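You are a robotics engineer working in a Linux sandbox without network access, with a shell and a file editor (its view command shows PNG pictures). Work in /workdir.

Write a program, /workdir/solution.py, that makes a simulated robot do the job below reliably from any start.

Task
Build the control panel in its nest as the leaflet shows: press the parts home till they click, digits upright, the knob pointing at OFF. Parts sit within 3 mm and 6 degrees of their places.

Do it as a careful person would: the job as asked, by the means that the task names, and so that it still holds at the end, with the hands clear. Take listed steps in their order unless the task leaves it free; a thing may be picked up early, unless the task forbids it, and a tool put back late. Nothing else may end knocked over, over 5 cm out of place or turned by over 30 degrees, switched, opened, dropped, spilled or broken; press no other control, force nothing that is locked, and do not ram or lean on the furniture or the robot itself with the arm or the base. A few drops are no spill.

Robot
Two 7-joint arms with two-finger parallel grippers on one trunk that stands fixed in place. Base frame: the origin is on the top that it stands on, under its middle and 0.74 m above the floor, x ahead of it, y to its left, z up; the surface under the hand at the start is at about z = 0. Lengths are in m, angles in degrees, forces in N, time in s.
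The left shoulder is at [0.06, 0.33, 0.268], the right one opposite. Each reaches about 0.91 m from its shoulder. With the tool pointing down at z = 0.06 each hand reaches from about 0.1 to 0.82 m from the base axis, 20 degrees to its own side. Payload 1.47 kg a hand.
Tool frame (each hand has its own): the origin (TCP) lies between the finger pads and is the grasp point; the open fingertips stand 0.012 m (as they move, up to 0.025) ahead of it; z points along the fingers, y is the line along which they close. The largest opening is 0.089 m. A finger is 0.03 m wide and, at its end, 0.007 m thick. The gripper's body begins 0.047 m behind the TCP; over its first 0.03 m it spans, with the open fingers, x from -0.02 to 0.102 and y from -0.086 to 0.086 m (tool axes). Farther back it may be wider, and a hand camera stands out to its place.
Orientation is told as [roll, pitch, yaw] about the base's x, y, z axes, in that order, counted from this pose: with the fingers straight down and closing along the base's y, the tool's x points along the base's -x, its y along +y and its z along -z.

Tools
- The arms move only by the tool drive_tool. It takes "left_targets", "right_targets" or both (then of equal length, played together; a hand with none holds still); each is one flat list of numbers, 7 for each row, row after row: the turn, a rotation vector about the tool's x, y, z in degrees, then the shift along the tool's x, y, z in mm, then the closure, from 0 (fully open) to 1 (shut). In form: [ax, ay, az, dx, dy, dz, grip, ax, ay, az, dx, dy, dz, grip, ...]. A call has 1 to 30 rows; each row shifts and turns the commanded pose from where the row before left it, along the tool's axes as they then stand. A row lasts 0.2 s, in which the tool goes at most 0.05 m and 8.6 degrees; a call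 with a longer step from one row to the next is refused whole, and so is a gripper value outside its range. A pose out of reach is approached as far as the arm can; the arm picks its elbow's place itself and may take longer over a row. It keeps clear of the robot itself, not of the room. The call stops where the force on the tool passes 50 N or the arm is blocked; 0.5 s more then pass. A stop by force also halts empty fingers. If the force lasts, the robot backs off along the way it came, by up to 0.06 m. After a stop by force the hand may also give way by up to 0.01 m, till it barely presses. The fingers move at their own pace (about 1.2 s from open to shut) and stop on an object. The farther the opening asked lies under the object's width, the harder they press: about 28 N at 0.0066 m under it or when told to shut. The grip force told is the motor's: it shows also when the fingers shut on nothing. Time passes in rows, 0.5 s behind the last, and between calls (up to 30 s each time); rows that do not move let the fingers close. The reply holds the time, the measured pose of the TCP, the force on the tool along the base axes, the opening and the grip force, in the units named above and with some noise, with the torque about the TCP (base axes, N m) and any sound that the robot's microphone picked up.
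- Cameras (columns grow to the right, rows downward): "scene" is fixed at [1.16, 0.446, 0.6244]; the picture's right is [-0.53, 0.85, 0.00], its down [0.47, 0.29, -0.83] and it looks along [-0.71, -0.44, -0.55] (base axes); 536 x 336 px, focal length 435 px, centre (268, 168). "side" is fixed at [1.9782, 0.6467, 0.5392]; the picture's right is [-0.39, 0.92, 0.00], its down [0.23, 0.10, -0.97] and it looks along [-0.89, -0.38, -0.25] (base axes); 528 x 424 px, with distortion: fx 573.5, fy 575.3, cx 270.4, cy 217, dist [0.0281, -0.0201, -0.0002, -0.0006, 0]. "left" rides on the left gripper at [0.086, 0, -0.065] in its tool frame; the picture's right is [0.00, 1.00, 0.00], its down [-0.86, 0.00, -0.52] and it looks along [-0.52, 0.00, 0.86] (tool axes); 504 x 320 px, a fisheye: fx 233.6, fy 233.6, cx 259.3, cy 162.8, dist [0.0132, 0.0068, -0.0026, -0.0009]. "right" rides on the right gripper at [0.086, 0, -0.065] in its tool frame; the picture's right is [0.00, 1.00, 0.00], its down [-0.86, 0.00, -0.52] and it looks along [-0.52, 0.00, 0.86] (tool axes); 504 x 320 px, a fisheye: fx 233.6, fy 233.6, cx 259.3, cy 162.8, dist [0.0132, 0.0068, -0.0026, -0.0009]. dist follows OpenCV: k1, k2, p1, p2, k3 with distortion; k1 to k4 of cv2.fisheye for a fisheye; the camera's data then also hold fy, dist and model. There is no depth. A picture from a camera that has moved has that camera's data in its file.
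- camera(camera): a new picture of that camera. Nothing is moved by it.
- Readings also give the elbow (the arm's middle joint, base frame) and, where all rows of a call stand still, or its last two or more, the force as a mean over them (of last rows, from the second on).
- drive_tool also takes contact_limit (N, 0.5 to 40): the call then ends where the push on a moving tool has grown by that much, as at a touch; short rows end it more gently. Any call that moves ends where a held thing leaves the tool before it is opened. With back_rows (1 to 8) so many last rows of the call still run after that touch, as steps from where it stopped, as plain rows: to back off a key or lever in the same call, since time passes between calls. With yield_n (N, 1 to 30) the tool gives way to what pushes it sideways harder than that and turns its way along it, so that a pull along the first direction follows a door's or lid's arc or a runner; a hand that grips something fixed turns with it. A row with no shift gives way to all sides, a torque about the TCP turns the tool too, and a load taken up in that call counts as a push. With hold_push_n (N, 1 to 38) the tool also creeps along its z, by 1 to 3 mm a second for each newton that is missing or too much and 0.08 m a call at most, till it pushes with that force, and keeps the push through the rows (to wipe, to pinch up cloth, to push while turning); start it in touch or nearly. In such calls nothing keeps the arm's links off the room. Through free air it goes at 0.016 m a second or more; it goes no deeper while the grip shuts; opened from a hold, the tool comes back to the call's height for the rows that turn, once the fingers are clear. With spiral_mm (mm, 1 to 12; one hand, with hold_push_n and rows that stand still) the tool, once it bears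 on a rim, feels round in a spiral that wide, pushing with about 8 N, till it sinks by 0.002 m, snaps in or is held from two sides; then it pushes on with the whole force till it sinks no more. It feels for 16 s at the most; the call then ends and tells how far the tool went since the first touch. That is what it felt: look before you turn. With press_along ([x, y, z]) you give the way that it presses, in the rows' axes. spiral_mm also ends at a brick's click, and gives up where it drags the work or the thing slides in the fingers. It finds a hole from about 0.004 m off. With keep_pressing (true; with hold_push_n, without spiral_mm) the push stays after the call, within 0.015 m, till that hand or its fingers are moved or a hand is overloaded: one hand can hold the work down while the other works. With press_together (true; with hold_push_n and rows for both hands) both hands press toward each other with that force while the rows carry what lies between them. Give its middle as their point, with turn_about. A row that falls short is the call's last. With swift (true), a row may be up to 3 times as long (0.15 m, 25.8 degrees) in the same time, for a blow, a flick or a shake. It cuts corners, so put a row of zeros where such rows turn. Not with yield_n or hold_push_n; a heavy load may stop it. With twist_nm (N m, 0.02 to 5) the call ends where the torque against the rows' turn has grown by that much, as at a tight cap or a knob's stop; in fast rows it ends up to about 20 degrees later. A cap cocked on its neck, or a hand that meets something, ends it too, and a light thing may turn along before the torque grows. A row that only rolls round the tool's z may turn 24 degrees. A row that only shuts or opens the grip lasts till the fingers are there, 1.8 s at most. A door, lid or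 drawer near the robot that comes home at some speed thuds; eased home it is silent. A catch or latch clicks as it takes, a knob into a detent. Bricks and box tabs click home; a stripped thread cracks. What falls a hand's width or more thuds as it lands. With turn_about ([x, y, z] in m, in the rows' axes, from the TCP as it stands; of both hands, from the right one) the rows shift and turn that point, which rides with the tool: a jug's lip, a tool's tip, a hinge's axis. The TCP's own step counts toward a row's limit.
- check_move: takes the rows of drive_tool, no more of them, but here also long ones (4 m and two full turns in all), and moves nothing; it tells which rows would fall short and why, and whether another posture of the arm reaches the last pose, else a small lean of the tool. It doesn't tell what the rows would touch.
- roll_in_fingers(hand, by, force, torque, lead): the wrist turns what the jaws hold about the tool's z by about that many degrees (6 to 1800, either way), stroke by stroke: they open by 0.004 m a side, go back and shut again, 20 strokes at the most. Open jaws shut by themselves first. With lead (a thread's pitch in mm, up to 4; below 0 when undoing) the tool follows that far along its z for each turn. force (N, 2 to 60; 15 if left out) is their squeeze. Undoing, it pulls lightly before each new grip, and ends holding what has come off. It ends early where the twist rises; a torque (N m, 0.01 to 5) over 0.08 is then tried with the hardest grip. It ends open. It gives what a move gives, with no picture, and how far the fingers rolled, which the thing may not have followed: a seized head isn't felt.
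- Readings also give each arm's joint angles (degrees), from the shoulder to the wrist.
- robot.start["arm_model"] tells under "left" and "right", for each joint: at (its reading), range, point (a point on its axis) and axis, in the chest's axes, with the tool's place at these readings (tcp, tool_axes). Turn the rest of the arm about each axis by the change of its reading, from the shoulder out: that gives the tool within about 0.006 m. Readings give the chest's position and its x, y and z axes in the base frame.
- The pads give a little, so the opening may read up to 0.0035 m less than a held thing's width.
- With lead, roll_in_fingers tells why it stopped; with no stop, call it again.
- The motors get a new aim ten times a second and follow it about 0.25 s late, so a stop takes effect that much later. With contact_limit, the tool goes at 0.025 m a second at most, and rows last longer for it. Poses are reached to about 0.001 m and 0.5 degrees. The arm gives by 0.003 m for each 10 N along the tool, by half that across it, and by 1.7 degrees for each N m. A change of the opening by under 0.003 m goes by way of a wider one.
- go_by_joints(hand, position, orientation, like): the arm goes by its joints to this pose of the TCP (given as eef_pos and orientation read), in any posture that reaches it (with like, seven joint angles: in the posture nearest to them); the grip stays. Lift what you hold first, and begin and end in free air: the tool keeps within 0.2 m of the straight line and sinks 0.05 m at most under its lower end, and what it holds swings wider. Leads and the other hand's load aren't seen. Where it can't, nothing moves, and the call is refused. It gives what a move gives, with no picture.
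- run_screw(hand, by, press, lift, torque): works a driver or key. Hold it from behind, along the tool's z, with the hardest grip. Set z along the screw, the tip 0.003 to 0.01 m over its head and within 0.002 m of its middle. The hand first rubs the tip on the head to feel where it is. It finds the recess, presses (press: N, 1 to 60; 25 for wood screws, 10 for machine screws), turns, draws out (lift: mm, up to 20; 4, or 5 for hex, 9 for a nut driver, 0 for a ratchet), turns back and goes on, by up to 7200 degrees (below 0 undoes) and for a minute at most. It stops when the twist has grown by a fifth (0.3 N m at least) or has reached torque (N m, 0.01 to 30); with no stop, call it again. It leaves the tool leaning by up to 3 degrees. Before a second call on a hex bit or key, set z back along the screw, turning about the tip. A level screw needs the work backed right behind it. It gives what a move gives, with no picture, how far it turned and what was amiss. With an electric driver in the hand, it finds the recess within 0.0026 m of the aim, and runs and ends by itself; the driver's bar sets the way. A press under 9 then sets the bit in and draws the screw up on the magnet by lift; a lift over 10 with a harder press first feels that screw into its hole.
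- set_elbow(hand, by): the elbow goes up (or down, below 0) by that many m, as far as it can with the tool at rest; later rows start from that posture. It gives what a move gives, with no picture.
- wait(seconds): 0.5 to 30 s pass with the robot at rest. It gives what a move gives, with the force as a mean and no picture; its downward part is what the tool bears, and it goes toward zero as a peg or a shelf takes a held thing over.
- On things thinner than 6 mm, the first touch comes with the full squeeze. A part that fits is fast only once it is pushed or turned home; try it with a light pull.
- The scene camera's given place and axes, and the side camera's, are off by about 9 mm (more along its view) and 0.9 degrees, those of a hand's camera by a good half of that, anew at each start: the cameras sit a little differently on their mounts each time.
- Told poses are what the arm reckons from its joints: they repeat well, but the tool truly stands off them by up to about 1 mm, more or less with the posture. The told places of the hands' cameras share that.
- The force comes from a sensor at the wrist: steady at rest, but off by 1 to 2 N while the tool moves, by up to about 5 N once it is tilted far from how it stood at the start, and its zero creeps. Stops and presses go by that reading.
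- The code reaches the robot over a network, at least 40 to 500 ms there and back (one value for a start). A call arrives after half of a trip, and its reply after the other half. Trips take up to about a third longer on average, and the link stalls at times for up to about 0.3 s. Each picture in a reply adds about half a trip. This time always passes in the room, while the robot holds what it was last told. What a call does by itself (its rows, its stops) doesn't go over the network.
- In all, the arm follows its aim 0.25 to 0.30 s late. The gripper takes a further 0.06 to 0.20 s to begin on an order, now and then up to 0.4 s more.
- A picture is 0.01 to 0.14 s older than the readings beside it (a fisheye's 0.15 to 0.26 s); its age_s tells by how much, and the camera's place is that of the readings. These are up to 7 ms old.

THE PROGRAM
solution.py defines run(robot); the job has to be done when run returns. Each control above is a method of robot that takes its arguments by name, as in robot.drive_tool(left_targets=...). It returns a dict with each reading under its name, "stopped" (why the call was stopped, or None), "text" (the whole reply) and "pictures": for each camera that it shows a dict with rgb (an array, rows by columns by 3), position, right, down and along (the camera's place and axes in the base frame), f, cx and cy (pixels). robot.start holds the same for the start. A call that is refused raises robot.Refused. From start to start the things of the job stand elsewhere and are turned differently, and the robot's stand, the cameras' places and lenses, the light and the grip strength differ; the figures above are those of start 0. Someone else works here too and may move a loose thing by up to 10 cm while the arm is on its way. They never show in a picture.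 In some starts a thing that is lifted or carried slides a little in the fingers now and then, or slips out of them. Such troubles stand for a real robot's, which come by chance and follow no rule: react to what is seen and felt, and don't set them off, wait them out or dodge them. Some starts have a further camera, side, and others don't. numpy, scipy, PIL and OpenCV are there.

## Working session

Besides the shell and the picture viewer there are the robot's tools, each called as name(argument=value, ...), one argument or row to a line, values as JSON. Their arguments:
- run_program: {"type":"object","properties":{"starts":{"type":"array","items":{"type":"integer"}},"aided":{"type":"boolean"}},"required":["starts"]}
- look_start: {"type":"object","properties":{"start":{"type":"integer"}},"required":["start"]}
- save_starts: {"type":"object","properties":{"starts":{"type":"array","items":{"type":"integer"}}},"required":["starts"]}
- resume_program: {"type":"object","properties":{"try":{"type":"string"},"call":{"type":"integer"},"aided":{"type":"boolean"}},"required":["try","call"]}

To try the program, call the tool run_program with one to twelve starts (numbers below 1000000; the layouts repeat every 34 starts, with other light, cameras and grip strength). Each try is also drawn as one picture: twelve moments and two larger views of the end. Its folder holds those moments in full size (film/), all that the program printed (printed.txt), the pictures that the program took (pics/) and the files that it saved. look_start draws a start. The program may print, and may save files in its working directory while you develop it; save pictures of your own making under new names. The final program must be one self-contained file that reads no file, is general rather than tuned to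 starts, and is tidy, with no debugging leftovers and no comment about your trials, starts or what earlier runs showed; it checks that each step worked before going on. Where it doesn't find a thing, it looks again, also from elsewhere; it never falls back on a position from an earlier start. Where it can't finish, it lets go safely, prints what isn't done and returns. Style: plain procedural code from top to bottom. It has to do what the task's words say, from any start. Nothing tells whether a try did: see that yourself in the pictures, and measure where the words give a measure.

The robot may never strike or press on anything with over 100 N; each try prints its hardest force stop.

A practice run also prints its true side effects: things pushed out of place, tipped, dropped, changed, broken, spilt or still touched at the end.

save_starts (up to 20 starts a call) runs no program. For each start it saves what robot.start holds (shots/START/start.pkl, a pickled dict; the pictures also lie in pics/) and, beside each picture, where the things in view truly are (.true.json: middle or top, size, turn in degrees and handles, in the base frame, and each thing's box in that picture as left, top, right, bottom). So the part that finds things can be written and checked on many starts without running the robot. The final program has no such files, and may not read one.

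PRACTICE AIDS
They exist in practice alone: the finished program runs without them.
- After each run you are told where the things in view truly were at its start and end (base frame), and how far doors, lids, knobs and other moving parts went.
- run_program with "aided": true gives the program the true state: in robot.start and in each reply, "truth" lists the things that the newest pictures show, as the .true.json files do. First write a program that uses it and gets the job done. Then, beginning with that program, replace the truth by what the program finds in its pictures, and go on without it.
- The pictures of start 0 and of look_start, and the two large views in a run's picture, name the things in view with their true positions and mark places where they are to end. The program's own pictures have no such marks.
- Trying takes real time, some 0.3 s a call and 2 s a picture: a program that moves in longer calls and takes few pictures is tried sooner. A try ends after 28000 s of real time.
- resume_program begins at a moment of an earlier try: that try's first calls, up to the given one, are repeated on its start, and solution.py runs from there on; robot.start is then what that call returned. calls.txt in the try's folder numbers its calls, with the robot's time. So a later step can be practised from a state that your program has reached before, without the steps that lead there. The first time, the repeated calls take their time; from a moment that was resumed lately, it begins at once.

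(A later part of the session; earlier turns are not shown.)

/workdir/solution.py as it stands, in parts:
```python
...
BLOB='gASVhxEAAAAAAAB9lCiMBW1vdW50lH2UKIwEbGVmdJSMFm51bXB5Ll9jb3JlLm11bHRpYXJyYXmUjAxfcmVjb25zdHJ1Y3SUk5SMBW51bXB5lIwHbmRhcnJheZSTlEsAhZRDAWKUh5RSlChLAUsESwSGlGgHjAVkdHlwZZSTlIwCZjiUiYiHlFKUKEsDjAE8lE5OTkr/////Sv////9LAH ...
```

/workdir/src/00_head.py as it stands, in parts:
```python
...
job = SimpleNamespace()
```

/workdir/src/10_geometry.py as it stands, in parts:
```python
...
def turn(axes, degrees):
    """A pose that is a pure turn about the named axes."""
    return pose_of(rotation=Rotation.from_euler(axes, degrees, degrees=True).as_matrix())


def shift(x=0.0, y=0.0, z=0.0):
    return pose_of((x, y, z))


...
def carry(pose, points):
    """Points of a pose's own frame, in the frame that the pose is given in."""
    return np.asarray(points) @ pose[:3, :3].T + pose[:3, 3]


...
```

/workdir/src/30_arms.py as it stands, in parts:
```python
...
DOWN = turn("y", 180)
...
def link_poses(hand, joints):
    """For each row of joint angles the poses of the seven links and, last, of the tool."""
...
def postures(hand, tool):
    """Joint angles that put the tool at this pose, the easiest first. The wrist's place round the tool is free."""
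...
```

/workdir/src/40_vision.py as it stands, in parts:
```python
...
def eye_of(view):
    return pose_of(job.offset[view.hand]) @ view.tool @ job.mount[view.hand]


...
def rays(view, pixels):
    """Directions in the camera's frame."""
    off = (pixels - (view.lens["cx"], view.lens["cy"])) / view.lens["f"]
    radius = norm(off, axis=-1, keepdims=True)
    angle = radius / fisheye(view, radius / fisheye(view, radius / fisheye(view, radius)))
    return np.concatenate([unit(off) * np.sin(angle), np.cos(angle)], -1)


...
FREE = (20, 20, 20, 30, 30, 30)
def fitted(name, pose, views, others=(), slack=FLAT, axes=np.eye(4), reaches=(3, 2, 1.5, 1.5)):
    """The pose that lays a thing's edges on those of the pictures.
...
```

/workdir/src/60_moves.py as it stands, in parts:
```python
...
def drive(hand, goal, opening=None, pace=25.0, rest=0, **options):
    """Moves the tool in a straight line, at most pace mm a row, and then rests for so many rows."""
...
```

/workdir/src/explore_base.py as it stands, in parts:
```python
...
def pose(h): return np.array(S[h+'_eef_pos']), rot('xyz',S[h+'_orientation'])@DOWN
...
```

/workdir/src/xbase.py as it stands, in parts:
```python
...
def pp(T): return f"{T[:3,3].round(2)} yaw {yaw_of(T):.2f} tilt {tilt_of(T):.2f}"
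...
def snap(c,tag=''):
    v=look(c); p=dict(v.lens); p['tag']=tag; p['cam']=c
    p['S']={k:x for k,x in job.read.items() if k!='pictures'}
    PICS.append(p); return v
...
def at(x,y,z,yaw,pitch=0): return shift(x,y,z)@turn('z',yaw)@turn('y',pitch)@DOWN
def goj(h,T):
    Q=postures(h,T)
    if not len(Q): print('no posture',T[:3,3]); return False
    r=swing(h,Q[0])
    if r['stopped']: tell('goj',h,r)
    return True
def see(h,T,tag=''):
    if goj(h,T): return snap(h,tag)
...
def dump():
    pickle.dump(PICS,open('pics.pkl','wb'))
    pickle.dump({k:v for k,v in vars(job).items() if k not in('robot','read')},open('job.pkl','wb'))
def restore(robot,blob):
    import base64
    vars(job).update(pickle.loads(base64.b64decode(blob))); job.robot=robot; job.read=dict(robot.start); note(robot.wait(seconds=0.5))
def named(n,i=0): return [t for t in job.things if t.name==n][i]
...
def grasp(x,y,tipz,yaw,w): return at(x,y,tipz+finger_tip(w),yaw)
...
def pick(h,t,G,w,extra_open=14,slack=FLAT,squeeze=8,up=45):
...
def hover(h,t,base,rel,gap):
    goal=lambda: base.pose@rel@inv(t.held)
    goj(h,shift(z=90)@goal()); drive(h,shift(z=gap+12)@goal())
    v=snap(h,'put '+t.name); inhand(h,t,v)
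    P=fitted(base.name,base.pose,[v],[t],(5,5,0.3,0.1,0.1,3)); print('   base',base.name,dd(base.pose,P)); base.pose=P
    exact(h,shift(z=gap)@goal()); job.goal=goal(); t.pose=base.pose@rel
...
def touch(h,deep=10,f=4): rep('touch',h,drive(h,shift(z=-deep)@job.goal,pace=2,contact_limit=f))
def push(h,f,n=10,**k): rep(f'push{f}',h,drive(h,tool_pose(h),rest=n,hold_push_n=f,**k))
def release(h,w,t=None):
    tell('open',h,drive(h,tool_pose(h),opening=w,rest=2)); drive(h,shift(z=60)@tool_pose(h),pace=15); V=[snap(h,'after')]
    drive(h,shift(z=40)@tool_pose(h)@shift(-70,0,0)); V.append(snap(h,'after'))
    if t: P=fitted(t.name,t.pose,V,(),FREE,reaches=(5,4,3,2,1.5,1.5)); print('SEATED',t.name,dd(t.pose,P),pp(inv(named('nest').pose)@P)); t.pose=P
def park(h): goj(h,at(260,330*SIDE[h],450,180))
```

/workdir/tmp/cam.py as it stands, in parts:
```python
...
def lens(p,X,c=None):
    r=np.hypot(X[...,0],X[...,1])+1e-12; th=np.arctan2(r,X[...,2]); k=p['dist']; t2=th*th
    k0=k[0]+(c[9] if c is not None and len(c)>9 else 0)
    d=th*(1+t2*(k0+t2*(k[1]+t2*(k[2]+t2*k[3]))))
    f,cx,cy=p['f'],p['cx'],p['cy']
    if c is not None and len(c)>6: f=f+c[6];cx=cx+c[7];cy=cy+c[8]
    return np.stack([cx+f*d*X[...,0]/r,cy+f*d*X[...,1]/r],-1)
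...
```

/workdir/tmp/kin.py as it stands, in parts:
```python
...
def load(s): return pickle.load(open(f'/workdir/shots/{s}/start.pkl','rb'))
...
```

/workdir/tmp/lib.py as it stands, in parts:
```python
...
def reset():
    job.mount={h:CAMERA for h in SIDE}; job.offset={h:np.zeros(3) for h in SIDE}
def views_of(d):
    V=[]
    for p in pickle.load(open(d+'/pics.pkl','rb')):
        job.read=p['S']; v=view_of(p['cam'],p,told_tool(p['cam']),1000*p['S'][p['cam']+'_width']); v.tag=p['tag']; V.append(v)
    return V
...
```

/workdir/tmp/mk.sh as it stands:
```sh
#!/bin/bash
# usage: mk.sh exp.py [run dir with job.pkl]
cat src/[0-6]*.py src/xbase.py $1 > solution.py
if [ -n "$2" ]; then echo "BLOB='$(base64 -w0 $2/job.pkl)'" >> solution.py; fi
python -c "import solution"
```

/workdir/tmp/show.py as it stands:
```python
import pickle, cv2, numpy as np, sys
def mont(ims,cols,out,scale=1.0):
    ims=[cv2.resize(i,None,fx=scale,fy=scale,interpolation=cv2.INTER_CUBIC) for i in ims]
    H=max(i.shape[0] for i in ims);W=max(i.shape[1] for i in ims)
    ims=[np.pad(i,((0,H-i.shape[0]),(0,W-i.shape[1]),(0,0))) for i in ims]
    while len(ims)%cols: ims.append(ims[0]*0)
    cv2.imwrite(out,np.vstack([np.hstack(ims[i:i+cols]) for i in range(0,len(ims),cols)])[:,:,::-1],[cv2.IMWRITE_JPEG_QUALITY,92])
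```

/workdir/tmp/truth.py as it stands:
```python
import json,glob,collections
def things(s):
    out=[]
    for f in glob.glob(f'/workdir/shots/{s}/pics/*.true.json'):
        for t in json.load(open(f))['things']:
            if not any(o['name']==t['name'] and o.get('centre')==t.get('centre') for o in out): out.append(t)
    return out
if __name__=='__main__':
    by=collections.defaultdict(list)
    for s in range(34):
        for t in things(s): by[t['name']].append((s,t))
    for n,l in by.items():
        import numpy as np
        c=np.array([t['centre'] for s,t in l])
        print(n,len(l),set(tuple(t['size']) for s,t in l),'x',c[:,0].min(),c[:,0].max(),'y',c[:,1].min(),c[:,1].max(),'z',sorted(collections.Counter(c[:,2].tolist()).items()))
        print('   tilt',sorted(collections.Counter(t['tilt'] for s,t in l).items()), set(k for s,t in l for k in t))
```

resume_program(
  try="009_start11",
  call=108,
  aided=true,
)

```text
start 11: the program ran to its end; ended at 273 s after 74 calls; force stops 0; side effects: none; picture: runs/011_start11/film.png
truly, at the start (base frame, m): panel housing middle [0.428, 0.125, 0.015], turned 179.0 degrees; circuit board middle [0.6, -0.097, 0.033], turned -179.0 degrees; light ring middle [0.557, 0.278, 0.013], turned -93.0 degrees; relay middle [0.368, 0.195, 0.009], turned -173.0 degrees; relay middle [0.607, 0.042, 0.009], turned 174.0 degrees; display module middle [0.8, 0.03, 0.01], turned -1.0 degrees; buzzer middle [0.634, -0.197, 0.009], turned -73.0 degrees; fascia middle [0.239, -0.124, 0.016], turned 177.0 degrees; red power button middle [0.192, -0.206, 0.009], turned -178.0 degrees; grey option button middle [0.26, 0.263, 0.009], turned 11.0 degrees; grey option button middle [0.411,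 -0.119, 0.009], turned 77.0 degrees; grey option button middle [0.092, -0.032, 0.009], turned 112.0 degrees; grey option button middle [0.431, -0.086, 0.009], turned -110.0 degrees; grey option button middle [0.287, 0.219, 0.009], turned -42.0 degrees; green start button middle [0.129, 0.168, 0.009], turned -85.0 degrees; display window middle [0.202, 0.138, 0.006], turned -170.0 degrees
truly, at the end (base frame, m): panel housing middle [0.42, -0.001, 0.027], turned 180.0 degrees; circuit board middle [0.42, -0.001, 0.04], turned -180.0 degrees; light ring middle [0.493, -0.001, 0.035], turned -93.0 degrees; relay middle [0.3, -0.012, 0.033], turned 180.0 degrees; relay middle [0.607, 0.042, 0.009], turned 174.0 degrees; display module middle [0.8, 0.03, 0.01], turned -1.0 degrees; buzzer middle [0.634, -0.197, 0.009], turned -73.0 degrees; fascia middle [0.239, -0.124, 0.016], turned 177.0 degrees; red power button middle [0.192, -0.206, 0.009], turned -178.0 degrees; grey option button middle [0.26, 0.263, 0.009], turned 11.0 degrees; grey option button middle [0.411, -0.119, 0.009], turned 77.0 degrees; grey option button middle [0.092, -0.032, 0.009], turned 112.0 degrees; grey option button middle [0.431, -0.086, 0.009], turned -110.0 degrees; grey option button middle [0.287, 0.219, 0.009], turned -42.0 degrees; green start button middle [0.129, 0.168, 0.009], turned -85.0 degrees; display window middle [0.202, 0.138, 0.006], turned -170.0 degrees
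 0.04  0.    1.9  -0.09] [-3.49  0.16 35.69]
   base board [-0.1   0.01  0.03 -0.01 -0.02 -0.01]
   exact 0 [ 0.11  0.09 -0.59  0.24 -0.08  0.12]
touch off [ 0.21 -0.01  2.61 -0.06 -0.18  0.12] w 16.0 F [0.1, 0.6, 0.3] row 12 (left hand): the force on the tool changed ['heard: snap']
push4 off [ 0.51 -0.21  2.31  0.14 -0.18  0.02] w 16.0 F [-1.3, 2.2, 4.7]  []
push8 off [ 0.51 -0.21  2.21  0.04 -0.28  0.02] w 16.0 F [-2.2, 3.4, 7.4]  []
push12 off [ 0.51 -0.31  2.11 -0.06 -0.18  0.02] w 16.0 F [-3.2, 5.2, 12.1]  []
push16 off [ 0.61 -0.51  1.91 -0.06 -0.18  0.02] w 16.0 F [-4.1, 6.4, 14.6]  []
push20 off [ 0.61 -0.61  1.81 -0.16 -0.18  0.02] w 16.0 F [-6.0, 8.8, 19.4]  []
pull off [ 0.51 -0.61  1.81 -0.16 -0.18  0.02] w 16.0 F [-2.5, 6.4, 15.6]  []
pull off [ 0.51 -0.61  1.81 -0.16 -0.28  0.02] w 16.0 F [-2.0, 5.7, 13.6]  []
[('panel housing', [0.42, -0.001, 0.027]), ('circuit board', [0.42, -0.001, 0.04]), ('light ring', [0.557, 0.278, 0.013]), ('relay', [0.3, -0.012, 0.032]), ('relay', [0.607, 0.042, 0.009])]
touch off [ 0.51 -0.51  1.91 -0.26  0.12 -0.09] w 16.0 F [0.0, 0.1, 0.9] row 3 (left hand): the force on the tool changed  []
open 212.2 [298.3  -7.7  59.6] w 21.2 F [0.5, -0.2, 0.3] M [0.03, 0.1, -0.01]  []
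SEATED relay [-0.   -0.81  1.75 -2.28 -1.07 -0.52] [119.45  12.51  23.94] yaw -0.49 tilt 2.54
PICK ring [-0.34  0.66 -0.    0.    0.   -0.  ] [556.66 278.66  -0.  ] yaw 180.00 tilt 0.00
   exact 1 [-0.05 -0.11  0.46 -0.4  -0.2   0.  ]
shut 233.7 [557.2 278.6  39.4] w 42.0 F [0.2, 0.0, 0.3] M [0.0, 0.05, 0.0]  []
   inhand ring [ 0.31  0.49  0.34  0.05  0.58 -0.  ] [ 0.26  0.01 39.75]
   inhand ring [-0.5   0.19  0.4   0.03 -0.22 -0.  ] [-0.24  0.2  40.15]
   base board [-0.52 -0.07  0.01 -0.    0.05  0.05]
   exact 2 [ 0.29  0.64  0.46 -0.33 -0.05  0.07]
touch off [-0.01  0.74 -0.74 -0.03 -0.45  0.07] w 42.0 F [0.5, -0.1, 0.4] row 25 (left hand): the force on the tool changed []
push4 off [ 0.19  0.54 -0.84 -0.03 -0.35  0.07] w 42.0 F [-0.3, 0.8, 3.8]  []
push8 off [ 1.19 -0.56 -1.14 -0.13 -0.45  0.07] w 42.0 F [-0.2, 1.1, 6.9]  []
push12 off [ 1.19 -0.66 -1.24 -0.23 -0.55  0.07] w 42.0 F [-3.4, 3.3, 12.3]  []
push16 off [ 1.39 -1.76 -6.44 -0.13 -0.45  0.07] w 42.0 F [-4.6, 1.9, 13.8]  []
push20 off [  1.29  -2.56 -16.04  -0.13  -0.45   0.07] w 42.0 F [-5.0, 1.9, 17.0]  []
open 267.6 [492.   -2.8  46.4] w 46.8 F [0.1, 0.4, 0.1] M [-0.05, 0.02, -0.01]  []
SEATED ring [ 1.49 -1.47 -1.88 -0.98 -0.29  0.  ] [-73.52   2.14  20.35] yaw 0.07 tilt 1.03
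```

```bash
cd /workdir && head -20 runs/011_start11/printed.txt | cut -c1-250
```

```text
PICK relay [-0.77 -0.29 -0.   -0.   -0.    0.31] [367.23 194.71   0.5 ] yaw -172.69 tilt 0.00
   exact 2 [ 0.38  0.17 -0.38 -0.1  -0.01  0.29]
shut 181.1 [366.3 198.8  36. ] w 16.0 F [0.2, 0.2, 0.3] M [-0.03, 0.06, -0.01]  []
   inhand relay [ 0.08 -0.03  0.15  0.   -0.47  0.01] [-4.21  0.14 35.65]
   inhand relay [ 0.72  0.02  0.04  0.    1.9  -0.09] [-3.49  0.16 35.69]
   base board [-0.1   0.01  0.03 -0.01 -0.02 -0.01]
   exact 0 [ 0.11  0.09 -0.59  0.24 -0.08  0.12]
touch off [ 0.21 -0.01  2.61 -0.06 -0.18  0.12] w 16.0 F [0.1, 0.6, 0.3] row 12 (left hand): the force on the tool changed ['heard: snap']
push4 off [ 0.51 -0.21  2.31  0.14 -0.18  0.02] w 16.0 F [-1.3, 2.2, 4.7]  []
push8 off [ 0.51 -0.21  2.21  0.04 -0.28  0.02] w 16.0 F [-2.2, 3.4, 7.4]  []
push12 off [ 0.51 -0.31  2.11 -0.06 -0.18  0.02] w 16.0 F [-3.2, 5.2, 12.1]  []
push16 off [ 0.61 -0.51  1.91 -0.06 -0.18  0.02] w 16.0 F [-4.1, 6.4, 14.6]  []
push20 off [ 0.61 -0.61  1.81 -0.16 -0.18  0.02] w 16.0 F [-6.0, 8.8, 19.4]  []
pull off [ 0.51 -0.61  1.81 -0.16 -0.18  0.02] w 16.0 F [-2.5, 6.4, 15.6]  []
pull off [ 0.51 -0.61  1.81 -0.16 -0.28  0.02] w 16.0 F [-2.0, 5.7, 13.6]  []
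[('panel housing', [0.42, -0.001, 0.027]), ('circuit board', [0.42, -0.001, 0.04]), ('light ring', [0.557, 0.278, 0.013]), ('relay', [0.3, -0.012, 0.032]), ('relay', [0.607, 0.042, 0.009])]
touch off [ 0.51 -0.51  1.91 -0.26  0.12 -0.09] w 16.0 F [0.0, 0.1, 0.9] row 3 (left hand): the force on the tool changed  []
open 212.2 [298.3  -7.7  59.6] w 21.2 F [0.5, -0.2, 0.3] M [0.03, 0.1, -0.01]  []
SEATED relay [-0.   -0.81  1.75 -2.28 -1.07 -0.52] [119.45  12.51  23.94] yaw -0.49 tilt 2.54
PICK ring [-0.34  0.66 -0.    0.    0.   -0.  ] [556.66 278.66  -0.  ] yaw 180.00 tilt 0.00
```

```bash
cd /workdir && ls runs/*/ -d; for d in runs/00[1-3]*; do echo $d; ls $d/pics | grep png | tr '\n' ' '; done; ls tmp
```

```text
runs/003_start0/
runs/004_start14/
runs/005_start20/
runs/006_start0/
runs/007_start10/
runs/007_start21/
runs/007_start26/
runs/008_start11/
runs/009_start11/
runs/010_start11/
runs/011_start11/
runs/003_start0
000_left.png 000_right.png 000_scene.png 000_side.png 002_right.png 007_right.png 010_right.png 012_right.png 014_right.png 017_right.png 019_right.png 021_right.png 023_right.png 027_right.png 030_right.png 032_right.png 035_right.png 037_right.png 040_right.png a.jpg
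arm.py
b.jpg
c.jpg
cal1.py
cam.py
e1.py
e2.py
e3.py
far.py
job.pkl
kin.py
lib.py
m0.jpg
m12.jpg
m18.jpg
m24.jpg
m30.jpg
m6.jpg
meas.py
mk.sh
mont.py
o0.jpg
o1.jpg
o2.jpg
ortho.py
s0_left.png
s0_right.png
s0_scene.png
s0_side.png
show.py
t.py
truth.py
v14.pkl
vw.py
```

```bash
cd /workdir && python -c "
import sys,glob; sys.path.insert(0,'tmp')
from show import *
mont([cv2.imread(f'runs/003_start0/pics/{i:03d}_right.png')[:,:,::-1] for i in (7,10,12,14,17,19,21,23,27,30,32,35,37,40)],5,'tmp/a.jpg',0.5)"
```

```text
(no output)
```

View /workdir/tmp/a.jpg

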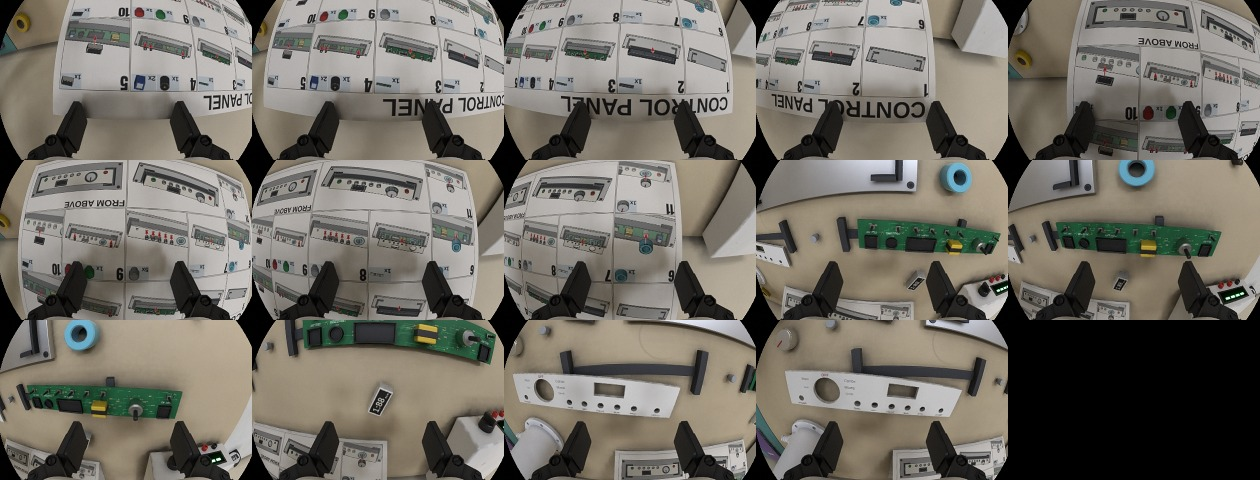

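```bash
cd /workdir && python - <<'EOF'
exec(open('tmp/lib.py').read())
vars(job).update(pickle.load(open('tmp/job.pkl','rb'))); v=views_of('runs/008_start11')[9]
E=eye_of(v); d=E[:3,:3]@rays(v,np.array([478,52.])); print(E[:3,3]+d*(12-E[2,3])/d[2])
EOF
cat > tmp/e3.py <<'EOF'
def tip(h,P,yaw,F):
    T=at(*P[:2],P[2]+25+10,yaw); goj(h,shift(z=70)@T); drive(h,T,opening=0,pace=10); job.goal=shift(z=-10)@T; touch(h)
    for f in F: push(h,f,10)
    drive(h,shift(z=80)@T)
def run(robot):
    restore(robot,BLOB)
    try:
        h='left'; B=named('board'); B.pose=shift(420,-1,19.2)@turn('z',180)
        tip(h,carry(B.pose,(-72+16,0,29)),270,(25,38))
        tip(h,carry(B.pose,(-17.5,6,20.5)),270,(38,))
        t=named('display'); G=shift(-10,0,13)@turn('y',-35)@DOWN@shift(0,0,-20)
        pick(h,t,G,20); t.pose=shift(480,200,0)@turn('z',0); job.goal=t.pose@inv(t.held); goj(h,shift(z=80)@job.goal); drive(h,shift(z=10)@job.goal); touch(h); release(h,30,t)
        pick(h,t,grasp(0,-4,12,90,44),44,10)
        hover(h,t,B,shift(40,11,5),22); touch(h,f=2)
        for f in (4,8,14): push(h,f,8)
        release(h,49,t)
        t=named('relay',1); pick(h,t,grasp(0,-4,13,90,16),16,10)
        hover(h,t,B,shift(-118,11,5),30); touch(h,f=2)
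        for f in (3,6,10): push(h,f,8)
        release(h,20,t); park(h)
        h='right'; t=named('buzzer'); t.pose=shift(*t.pose[:3,3])@turn('z',180); pick(h,t,grasp(0,-4,10,90,14),14,10)
        hover(h,t,B,shift(88,11,5),22); touch(h,f=2)
        for f in (3,6,10): push(h,f,8)
        release(h,19,t)
    finally: dump()
EOF
tmp/mk.sh tmp/e3.py runs/011_start11; tail -1 runs/011_start11/calls.txt
```

```text
[  51.39 -203.44   12.  ]
182 273.4 s camera
```

resume_program(
  try="011_start11",
  call=182,
  aided=true,
)

```text
start 11: the program ran to its end; ended at 482 s after 139 calls; force stops 0; side effects: none; picture: runs/012_start11/film.png
truly, at the start (base frame, m): panel housing middle [0.428, 0.125, 0.015], turned 179.0 degrees; circuit board middle [0.6, -0.097, 0.033], turned -179.0 degrees; light ring middle [0.557, 0.278, 0.013], turned -93.0 degrees; relay middle [0.368, 0.195, 0.009], turned -173.0 degrees; relay middle [0.607, 0.042, 0.009], turned 174.0 degrees; display module middle [0.8, 0.03, 0.01], turned -1.0 degrees; buzzer middle [0.634, -0.197, 0.009], turned -73.0 degrees; fascia middle [0.239, -0.124, 0.016], turned 177.0 degrees; red power button middle [0.192, -0.206, 0.009], turned -178.0 degrees; grey option button middle [0.26, 0.263, 0.009], turned 11.0 degrees; grey option button middle [0.411, -0.119, 0.009], turned 77.0 degrees; grey option button middle [0.092, -0.032, 0.009], turned 112.0 degrees; grey option button middle [0.431, -0.086, 0.009], turned -110.0 degrees; grey option button middle [0.287, 0.219, 0.009], turned -42.0 degrees; green start button middle [0.129, 0.168, 0.009], turned -85.0 degrees; display window middle [0.202, 0.138, 0.006], turned -170.0 degrees
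truly, at the end (base frame, m): panel housing middle [0.42, -0.001, 0.027], turned 180.0 degrees; circuit board middle [0.42, -0.001, 0.04], turned 180.0 degrees; light ring middle [0.491, -0.001, 0.035], turned -93.0 degrees; relay middle [0.3, -0.012, 0.033], turned 180.0 degrees; relay middle [0.538, -0.012, 0.033], turned 180.0 degrees; display module middle [0.38, -0.012, 0.034], turned 179.0 degrees; buzzer middle [0.332, -0.012, 0.033], turned -73.0 degrees; fascia middle [0.239, -0.124, 0.016], turned 177.0 degrees; red power button middle [0.192, -0.206, 0.009], turned -178.0 degrees; grey option button middle [0.26, 0.263, 0.009], turned 11.0 degrees; grey option button middle [0.411, -0.119, 0.009], turned 77.0 degrees; grey option button middle [0.092, -0.032, 0.009], turned 112.0 degrees; grey option button middle [0.431, -0.086, 0.009], turned -110.0 degrees; grey option button middle [0.287, 0.219, 0.009], turned -42.0 degrees; green start button middle [0.129, 0.168, 0.009], turned -85.0 degrees; display window middle [0.202, 0.138, 0.006], turned -170.0 degrees
 the tool changed []
push4 off [-0.34 -0.67 -1.61 -0.08 -0.69  0.24] w 44.5 F [-1.3, 0.9, 5.3]  ['heard: snap']
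push8 off [-0.34 -0.67 -1.71 -0.08 -0.59  0.24] w 44.5 F [-2.2, 1.8, 7.5]  []
push14 off [ 0.26 -1.27 -2.51 -0.07 -0.39  0.34] w 43.9 F [-3.6, 3.2, 13.6]  []
open 376.7 [379.6  -9.2  57.3] w 49.1 F [0.3, 0.0, 0.0] M [0.0, 0.06, -0.01]  []
SEATED display [ 0.01 -0.03 -0.05 -1.26  1.37 -1.53] [39.52 12.51 24.13] yaw -1.45 tilt 1.87
PICK relay [-0.16 -0.73 -0.   -0.    0.    0.83] [606.84  41.27   0.5 ] yaw 174.83 tilt 0.00
   exact 2 [-0.3  -0.71 -0.38 -0.19  0.12  0.06]
shut 398.3 [607.5  45.9  38.6] w 16.0 F [0.5, 0.1, 0.0] M [-0.02, 0.11, -0.01]  []
   inhand relay [0.53 0.45 0.14 0.01 1.09 0.24] [-4.52  0.21 38.21]
   inhand relay [-0.06  0.01  0.02  0.   -0.23 -0.11] [-4.58  0.22 38.22]
   base board [ 0.3   0.26  0.11 -0.    0.04 -0.23]
   exact 2 [-0.28 -0.11 -0.07  0.28 -0.04  0.16]
touch off [ 0.22  0.19  0.53 -0.02 -0.04 -0.24] w 16.0 F [0.2, 0.9, -0.9] row 17 (left hand): the force on the tool changed ['heard: snap']
push3 off [ 0.22  0.09  0.33 -0.02 -0.14 -0.24] w 16.0 F [-1.9, 2.1, 3.0]  []
push6 off [ 0.32 -0.01  0.33 -0.02 -0.14 -0.24] w 16.0 F [-3.3, 3.5, 6.2]  []
push10 off [ 0.42 -0.11  0.23 -0.02 -0.14 -0.24] w 16.0 F [-6.4, 5.4, 11.7]  []
open 423.8 [537.8  -8.   62.7] w 20.0 F [0.5, 0.0, -0.3] M [0.0, 0.08, -0.02]  []
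SEATED relay [ 0.42 -0.23  0.67 -2.26 -0.71  0.32] [-119.15   12.63   24.88] yaw 0.21 tilt 2.38
PICK buzzer [-0.35  0.02 -0.   -0.    0.   -0.  ] [ 633.65 -196.98    0.5 ] yaw 180.00 tilt 0.00
   exact 2 [-0.45  0.13  0.82  0.2   0.3   0.3 ]
shut 449.5 [ 634.4 -192.9   34.9] w 14.0 F [-0.2, 0.5, 0.3] M [-0.08, -0.04, 0.01]  []
   inhand buzzer [-0.25  0.29  0.    0.   -0.56 -0.  ] [-4.23 -0.69 34.39]
   inhand buzzer [-0.03 -0.13  0.02  0.   -0.42 -0.  ] [-4.26 -0.81 34.4 ]
   base board [ 0.36 -0.58 -0.14  0.01 -0.    0.28]
   exact 2 [ 0.4   1.04  0.21 -0.17 -0.04 -0.02]
touch off [ 0.   -0.66  2.91  0.23  0.26 -0.02] w 14.0 F [-1.1, 1.8, 0.3] row 12 (right hand): the force on the tool change []
push3 off [-0.6   0.34  0.41  0.23  0.36 -0.02] w 14.0 F [-3.9, 1.4, 3.8]  ['heard: snap']
push6 off [-0.6   0.44  0.41  0.13  0.26  0.08] w 14.0 F [-4.8, 0.7, 6.2]  []
push10 off [-0.6   0.74  0.31  0.13  0.36  0.08] w 14.0 F [-6.4, -1.3, 10.8]  []
open 476.3 [331.9  -8.8  59. ] w 18.9 F [-0.5, 0.7, 0.3] M [-0.1, -0.07, 0.0]  []
SEATED buzzer [-0.08  0.15  0.81 -2.21 -0.38  0.  ] [86.93 12.8  25.01] yaw 0.16 tilt 2.24
```

```bash
cd /workdir && head -27 runs/012_start11/printed.txt | cut -c1-200
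```

```text
touch off [-0.3  -0.05  2.31 -0.    0.3   0.1 ] w 0.0 F [-0.3, 0.6, -0.2] row 7 (left hand): the force on the tool changed  []
push25 off [-0.1  -1.15 -0.69  0.   -0.1   0.1 ] w 0.0 F [-11.3, 8.1, 24.6]  []
push38 off [ 0.   -1.25 -0.79  0.   -0.1   0.1 ] w 0.0 F [-17.4, 13.1, 38.1]  []
touch off [-0.8  -0.35 -0.09 -0.1   0.5   0.3 ] w 0.0 F [-0.1, 0.3, 0.6] row 8 (left hand): the force on the tool changed  []
push38 off [-0.3  -0.85 -0.39 -0.    0.5   0.3 ] w 0.0 F [-16.2, 14.7, 38.9]  []
PICK display [-0.06 -0.76 -0.   -0.    0.   -0.16] [799.94  29.24  -0.  ] yaw -1.16 tilt 0.00
   exact 2 [ 0.73 -0.23 -0.27 -0.   -0.1   0.26]
shut 316.7 [778.2  29.2  29.7] w 20.0 F [1.1, -0.1, -0.1] M [0.03, 0.09, -0.02]  []
   inhand display [-0.29 -0.1   0.08  0.02  0.58 -0.2 ] [-1.11  0.21 36.89]
touch off [ 0.32 -0.2  -0.08 -0.05  0.08 -0.05] w 20.0 F [0.3, 0.0, 0.1] row 8 (left hand): the force on the tool changed  []
open 329.9 [458.  199.4  29.2] w 30.0 F [0.6, 0.1, -0.1] M [0.01, 0.08, -0.04]  []
SEATED display [-0.05 -0.47 -1.19 -0.45  2.93  0.54] [ -60.91 -199.87   -1.17] yaw -179.45 tilt 2.95
PICK display [-0.9   0.51 -0.    0.   -0.    1.31] [479.05 200.04  -1.19] yaw 1.84 tilt 2.96
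   exact 0 [ 0.02  0.08 -0.    0.03 -0.03 -0.16]
shut 348.1 [481.  195.9  34.3] w 44.5 F [0.4, -0.2, 0.1] M [0.03, 0.07, -0.01]  []
   inhand display [-0.51  0.16  0.14  0.04 -0.64 -2.76] [-4.92  0.22 35.66]
   inhand display [ 0.26  0.02 -0.02  0.02  0.66 -0.2 ] [-4.66  0.24 35.64]
   base board [-0.6  -0.72 -0.03 -0.01  0.01  0.08]
   exact 2 [-0.54 -0.37  0.09  0.04 -0.19  0.14]
touch off [-0.44 -0.27 -0.01  0.04 -0.19  0.14] w 44.5 F [0.5, 0.4, -0.2] row 13 (left hand): the force on the tool changed []
push4 off [-0.34 -0.67 -1.61 -0.08 -0.69  0.24] w 44.5 F [-1.3, 0.9, 5.3]  ['heard: snap']
push8 off [-0.34 -0.67 -1.71 -0.08 -0.59  0.24] w 44.5 F [-2.2, 1.8, 7.5]  []
push14 off [ 0.26 -1.27 -2.51 -0.07 -0.39  0.34] w 43.9 F [-3.6, 3.2, 13.6]  []
open 376.7 [379.6  -9.2  57.3] w 49.1 F [0.3, 0.0, 0.0] M [0.0, 0.06, -0.01]  []
SEATED display [ 0.01 -0.03 -0.05 -1.26  1.37 -1.53] [39.52 12.51 24.13] yaw -1.45 tilt 1.87
PICK relay [-0.16 -0.73 -0.   -0.    0.    0.83] [606.84  41.27   0.5 ] yaw 174.83 tilt 0.00
   exact 2 [-0.3  -0.71 -0.38 -0.19  0.12  0.06]
```

```bash
cd /workdir && sed -i 's/(r\[.stopped.\] or ..)\[11:60\]/(r["stopped"] or "")[11:18]+(r["stopped"] or "")[30:50]/g' src/xbase.py && head -4 tmp/e3.py >> src/xbase.py && cat > tmp/e3.py <<'EOF'
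def run(robot):
    restore(robot,BLOB)
    try:
        h='right'; B=named('board'); B.pose=shift(420,-1,19.2)@turn('z',180)
        t=F=named('fascia'); pick(h,t,grasp(0,0,6,180,58),58,12,slack=FREE)
        hover(h,t,B,shift(0,0,17),32); touch(h,f=3); snap(h,'on')
        for f in (4,8,14,20): push(h,f,8)
        release(h,68,t)
        t=named('red button'); t.pose=shift(*t.pose[:3,3])@turn('z',90); pick(h,t,grasp(0,0,10,180,14),14,10)
        hover(h,t,F,shift(-120,-16,5),16); touch(h,f=2)
        for f in (3,6,10): push(h,f,8)
        release(h,20,t)
        t=named('grey button',1); t.pose=shift(*t.pose[:3,3])@turn('z',240); pick(h,t,grasp(0,0,10,180,14),14,10)
        hover(h,t,F,shift(28,-16+1.5,5),16); touch(h,f=2)
        for f in (3,6,10): push(h,f,8)
        release(h,20,t)
        t=SimpleNamespace(name='knob',pose=shift(51.4,-203.4,0)); job.things.append(t)
        V=[see(h,at(70,-170,130,y),'knob') for y in (150,200)]
    finally: dump()
EOF
tmp/mk.sh tmp/e3.py runs/012_start11; tail -1 runs/012_start11/calls.txt
```

```text
321 481.9 s camera
```

resume_program(
  try="012_start11",
  call=321,
  aided=true,
)

```text
start 11: the program crashed; ended at 548 s after 49 calls; force stops 0; side effects: none; picture: runs/013_start11/film.png
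truly, at the start (base frame, m): panel housing middle [0.428, 0.125, 0.015], turned 179.0 degrees; circuit board middle [0.6, -0.097, 0.033], turned -179.0 degrees; light ring middle [0.557, 0.278, 0.013], turned -93.0 degrees; relay middle [0.368, 0.195, 0.009], turned -173.0 degrees; relay middle [0.607, 0.042, 0.009], turned 174.0 degrees; display module middle [0.8, 0.03, 0.01], turned -1.0 degrees; buzzer middle [0.634, -0.197, 0.009], turned -73.0 degrees; fascia middle [0.239, -0.124, 0.016], turned 177.0 degrees; red power button middle [0.192, -0.206, 0.009], turned -178.0 degrees; grey option button middle [0.26, 0.263, 0.009], turned 11.0 degrees; grey option button middle [0.411, -0.119, 0.009], turned 77.0 degrees; grey option button middle [0.092, -0.032, 0.009], turned 112.0 degrees; grey option button middle [0.431, -0.086, 0.009], turned -110.0 degrees; grey option button middle [0.287, 0.219, 0.009], turned -42.0 degrees; green start button middle [0.129, 0.168, 0.009], turned -85.0 degrees; display window middle [0.202, 0.138, 0.006], turned -170.0 degrees
truly, at the end (base frame, m): panel housing middle [0.42, 0.0, 0.027], turned 180.0 degrees; circuit board middle [0.42, -0.001, 0.04], turned 180.0 degrees; light ring middle [0.492, 0.0, 0.035], turned -93.0 degrees; relay middle [0.3, -0.011, 0.033], turned 179.0 degrees; relay middle [0.538, -0.012, 0.033], turned 180.0 degrees; display module middle [0.38, -0.012, 0.034], turned 178.0 degrees; buzzer middle [0.332, -0.011, 0.033], turned -73.0 degrees; fascia middle [0.42, 0.0, 0.044], turned 180.0 degrees; red power button middle [0.192, -0.206, 0.009], turned -178.0 degrees; grey option button middle [0.26, 0.263, 0.009], turned 11.0 degrees; grey option button middle [0.411, -0.119,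 0.009], turned 77.0 degrees; grey option button middle [0.092, -0.032, 0.009], turned 112.0 degrees; grey option button middle [0.431, -0.086, 0.009], turned -110.0 degrees; grey option button middle [0.287, 0.219, 0.009], turned -42.0 degrees; green start button middle [0.129, 0.168, 0.009], turned -85.0 degrees; display window middle [0.202, 0.138, 0.006], turned -170.0 degrees
PICK fascia [ 0.53 -0.4   0.48  0.49  0.23 -0.02] [ 238.87 -124.54   10.62] yaw 176.84 tilt 0.26
   exact 2 [ 0.1  -0.33 -0.43  0.06  0.15  0.16]
shut 499.2 [ 238.8 -123.7   38.6] w 58.0 F [-0.3, 0.4, 0.2] M [-0.07, -0.13, 0.0]  []
   inhand fascia [-0.34  1.01  0.03  0.01 -0.1   0.  ] [-0.46  0.18 28.  ]
   inhand fascia [ 0.02  0.07 -0.09  0.05  0.08  0.07] [-0.44  0.25 27.91]
   base board [0. 0. 0. 0. 0. 0.]
   exact 2 [-0.74 -0.5  -0.02  0.49  0.04  0.17]
touch off [-0.14 -0.    1.78 -0.11  0.04  0.07] w 58.0 F [-0.4, 0.9, 0.5] row 17 : the force on the t []
push4 off [-0.14  0.1   1.68 -0.11  0.14  0.07] w 58.0 F [-0.9, 0.3, 2.9]  []
push8 off [ 0.06  0.4   1.58 -0.21  0.24  0.17] w 58.0 F [-2.3, -1.0, 6.7]  []
push14 off [ 0.46  0.7   1.38 -0.21  0.14  0.07] w 58.0 F [-3.5, -2.7, 13.7]  []
push20 off [ 0.66  1.3  -0.12 -0.11 -0.06  0.27] w 58.0 F [-4.5, -2.5, 17.1]  []
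open 529.9 [420.   -0.3  64.4] w 67.6 F [-0.6, 0.6, 0.1] M [-0.09, -0.08, 0.01]  []
SEATED fascia [-0.08  0.85  1.61 -0.34  0.4  -0.07] [-0.97 -0.17 37.82] yaw -0.05 tilt 0.52
goj 538.9 [ 330.3 -169.8  219. ] w 67.6 F [-0.6, 0.6, 0.1] M [-0.08, -0.08, 0.0] ght hanwas blocked (forearm ['the right forearm leant on something, up to 122 N', 'hardest press of base, trunk or arm so far: 77 N', 'stops so far: 1']
PICK red button [ 0.02 -0.77 -0.   -0.    0.   -0.  ] [ 192.02 -206.77   -0.  ] yaw 90.00 tilt 0.00
   exact 2 [102.78  29.32 119.72  -6.09  -1.88  23.51]
Traceback (most recent call last):
  File "solution.py", line 586, in run
    t=named('red button'); t.pose=shift(*t.pose[:3,3])@turn('z',90); pick(h,t,grasp(0,0,10,180,14),14,10)
                                                                     ~~~~^^^^^^^^^^^^^^^^^^^^^^^^^^^^^^^^
  File "solution.py", line 551, in pick
    r=drive(h,P@G,pace=5,contact_limit=6)
  File "solution.py", line 481, in drive
    return note(job.robot.drive_tool(**{hand + "_targets": rows}, **options))
                ~~~~~~~~~~~~~~~~~~~~^^^^^^^^^^^^^^^^^^^^^^^^^^^^^^^^^^^^^^^^
Refused: targets must be a list of 7 to 210 entries
```

```bash
cd /workdir && head -20 runs/013_start11/printed.txt | cut -c1-200
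```

```text
PICK fascia [ 0.53 -0.4   0.48  0.49  0.23 -0.02] [ 238.87 -124.54   10.62] yaw 176.84 tilt 0.26
   exact 2 [ 0.1  -0.33 -0.43  0.06  0.15  0.16]
shut 499.2 [ 238.8 -123.7   38.6] w 58.0 F [-0.3, 0.4, 0.2] M [-0.07, -0.13, 0.0]  []
   inhand fascia [-0.34  1.01  0.03  0.01 -0.1   0.  ] [-0.46  0.18 28.  ]
   inhand fascia [ 0.02  0.07 -0.09  0.05  0.08  0.07] [-0.44  0.25 27.91]
   base board [0. 0. 0. 0. 0. 0.]
   exact 2 [-0.74 -0.5  -0.02  0.49  0.04  0.17]
touch off [-0.14 -0.    1.78 -0.11  0.04  0.07] w 58.0 F [-0.4, 0.9, 0.5] row 17 : the force on the t []
push4 off [-0.14  0.1   1.68 -0.11  0.14  0.07] w 58.0 F [-0.9, 0.3, 2.9]  []
push8 off [ 0.06  0.4   1.58 -0.21  0.24  0.17] w 58.0 F [-2.3, -1.0, 6.7]  []
push14 off [ 0.46  0.7   1.38 -0.21  0.14  0.07] w 58.0 F [-3.5, -2.7, 13.7]  []
push20 off [ 0.66  1.3  -0.12 -0.11 -0.06  0.27] w 58.0 F [-4.5, -2.5, 17.1]  []
open 529.9 [420.   -0.3  64.4] w 67.6 F [-0.6, 0.6, 0.1] M [-0.09, -0.08, 0.01]  []
SEATED fascia [-0.08  0.85  1.61 -0.34  0.4  -0.07] [-0.97 -0.17 37.82] yaw -0.05 tilt 0.52
goj 538.9 [ 330.3 -169.8  219. ] w 67.6 F [-0.6, 0.6, 0.1] M [-0.08, -0.08, 0.0] ght hanwas blocked (forearm ['the right forearm leant on something, up to 122 N', 'hardest press of base, trunk or arm 
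PICK red button [ 0.02 -0.77 -0.   -0.    0.   -0.  ] [ 192.02 -206.77   -0.  ] yaw 90.00 tilt 0.00
   exact 2 [102.78  29.32 119.72  -6.09  -1.88  23.51]
Traceback (most recent call last):
```

```bash
cd /workdir && python - <<'EOF'
exec(open('tmp/lib.py').read())
reset(); V=views_of('runs/013_start11')
for v in V[-3:]: print(v.tag,v.lens['S']['right_joint angles'],v.lens['S']['right_elbow'])
print(postures('right',shift(192,-206,124)@turn('z',270)@DOWN)[0])
for q in (V[-2].lens['S']['right_joint angles'],[51,-45,-20,175,-19,51,-40],[46,-45,11,157,-2,66,81]):
    L=link_poses('right',np.array(q))[0]; print(L[[3,4,6,7],:3,3].round().tolist(),L[3,:3,1])
EOF
ls runs/013_start11/film; tail -22 runs/013_start11/calls.txt | tr '\n' ';'
```

```text
after [37.2, 17.4, 0.2, 107.2, 0.2, 55.2, -142.7] [0.1701, -0.246, 0.532]
pick red button [52.8, -32.5, -15.3, 147.2, -17.1, 65.2, -73.7] [0.0021, -0.4301, 0.5421]
pick red button [51.6, -35.6, -14.0, 153.5, -16.2, 62.5, -67.8] [-0.01, -0.4392, 0.5361]
[ 10.75 -73.    37.85 176.1   37.2   76.09 -76.79]
[[2.0, -430.0, 542.0], [258.0, -202.0, 465.0], [317.0, -156.0, 368.0], [330.0, -170.0, 219.0]] [-0.63  0.76  0.14]
[[-34.0, -475.0, 510.0], [188.0, -259.0, 345.0], [236.0, -204.0, 246.0], [235.0, -207.0, 96.0]] [-0.58  0.78  0.24]
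[[-66.0, -446.0, 512.0], [145.0, -171.0, 452.0], [203.0, -117.0, 359.0], [226.0, -128.0, 211.0]] [-0.8   0.58 -0.13]
00_273s.png
01_288s.png
02_305s.png
03_339s.png
04_357s.png
05_377s.png
06_398s.png
07_422s.png
08_444s.png
09_494s.png
10_522s.png
11_548s.png
348 517.2 s camera;349 519.8 s drive_tool;350 522.3 s drive_tool;351 524.8 s drive_tool;352 527.3 s drive_tool;353 529.9 s drive_tool;354 531.5 s drive_tool;355 532.7 s wait;356 532.8 s camera;357 534.4 s drive_tool;358 535.5 s wait;359 535.6 s camera;360 538.9 s go_by_joints;361 540.6 s drive_tool;362 541.8 s wait;363 541.9 s camera;364 543.2 s drive_tool;365 544.4 s wait;366 544.5 s camera;367 545.6 s drive_tool;368 546.6 s drive_tool;369 547.6 s drive_tool;
```

View /workdir/runs/013_start11/film.png

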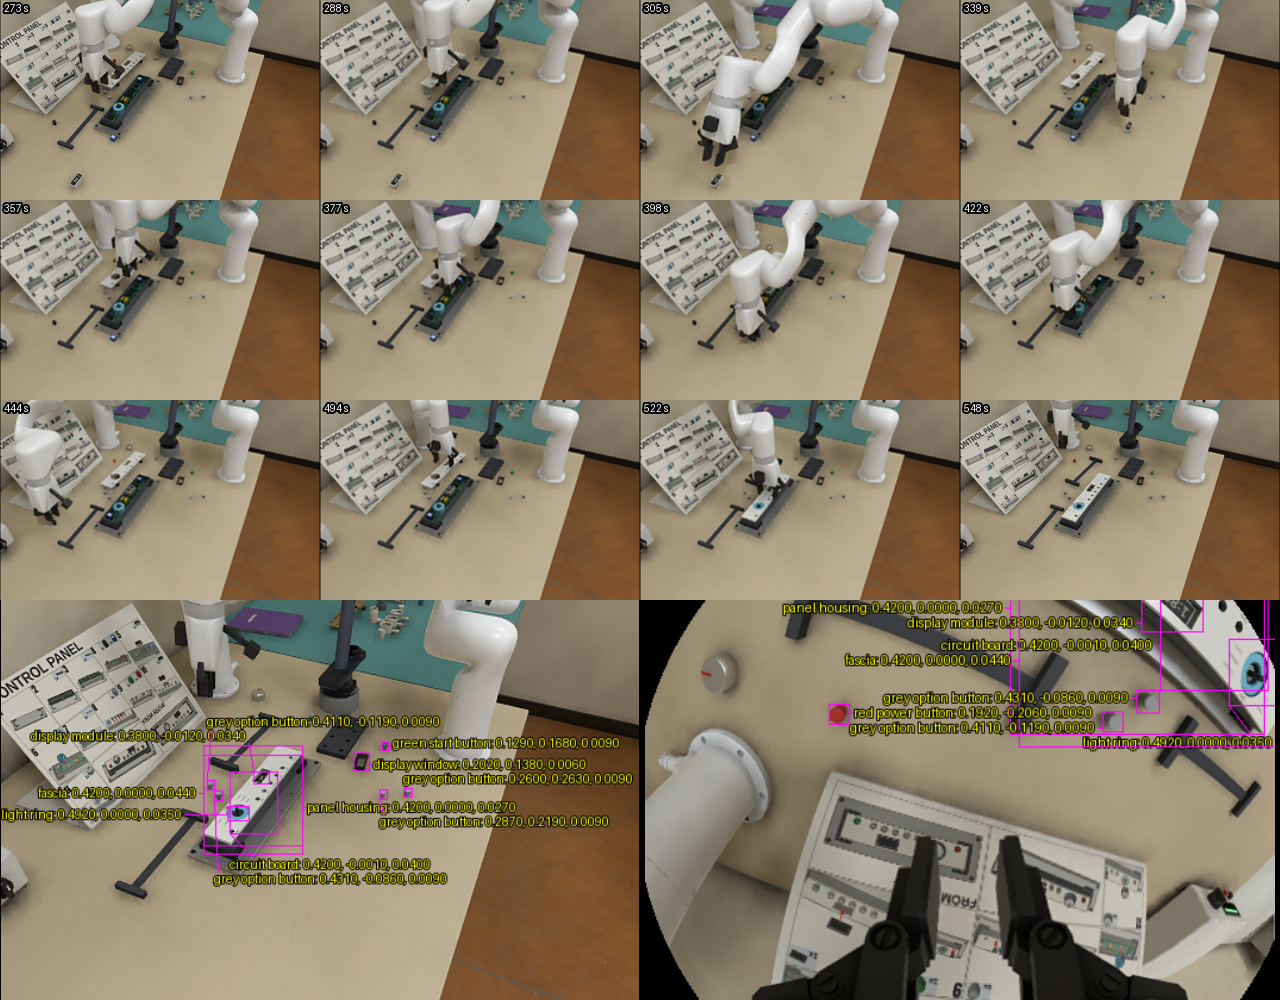

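```bash
cd /workdir && cat > tmp/e3.py <<'EOF'
def tr(n): print([(t['centre'],t['yaw'],t['tilt']) for t in job.robot.camera(camera='scene')['truth'] if n in t['name']])
def run(robot):
    restore(robot,BLOB)
    try:
        h='right'; B=named('board'); F=named('fascia'); F.pose=shift(420,0,38)@turn('z',180)
        tip(h,carry(F.pose,(0,2,12)),90,(15,20,25,30,38)); tr('fascia')
        V=[snap(h,'f'),see(h,at(420,-20,170,90),'f')]; F.pose=fitted('fascia',F.pose,V,(),FREE,reaches=(4,3,2,1.5,1.5)); print(pp(F.pose))
        t=named('grey button',1); t.pose=shift(*t.pose[:3,3])@turn('z',330); pick(h,t,grasp(0,0,10,0,14),14,10)
        hover(h,t,F,shift(28,-16+1.5,5)@turn('z',180),16); touch(h,f=2)
        for f in (3,6,10): push(h,f,8)
        release(h,20,t); tr('grey'); park(h)
        h='left'; t=named('window'); pick(h,t,grasp(0,0,5,180,26),26,10)
        hover(h,t,F,shift(40,11,8),16); touch(h,f=2)
        for f in (3,6,10,15): push(h,f,8)
        release(h,32,t); tr('window')
    finally: dump()
EOF
tmp/mk.sh tmp/e3.py runs/013_start11
```

```text
(no output)
```

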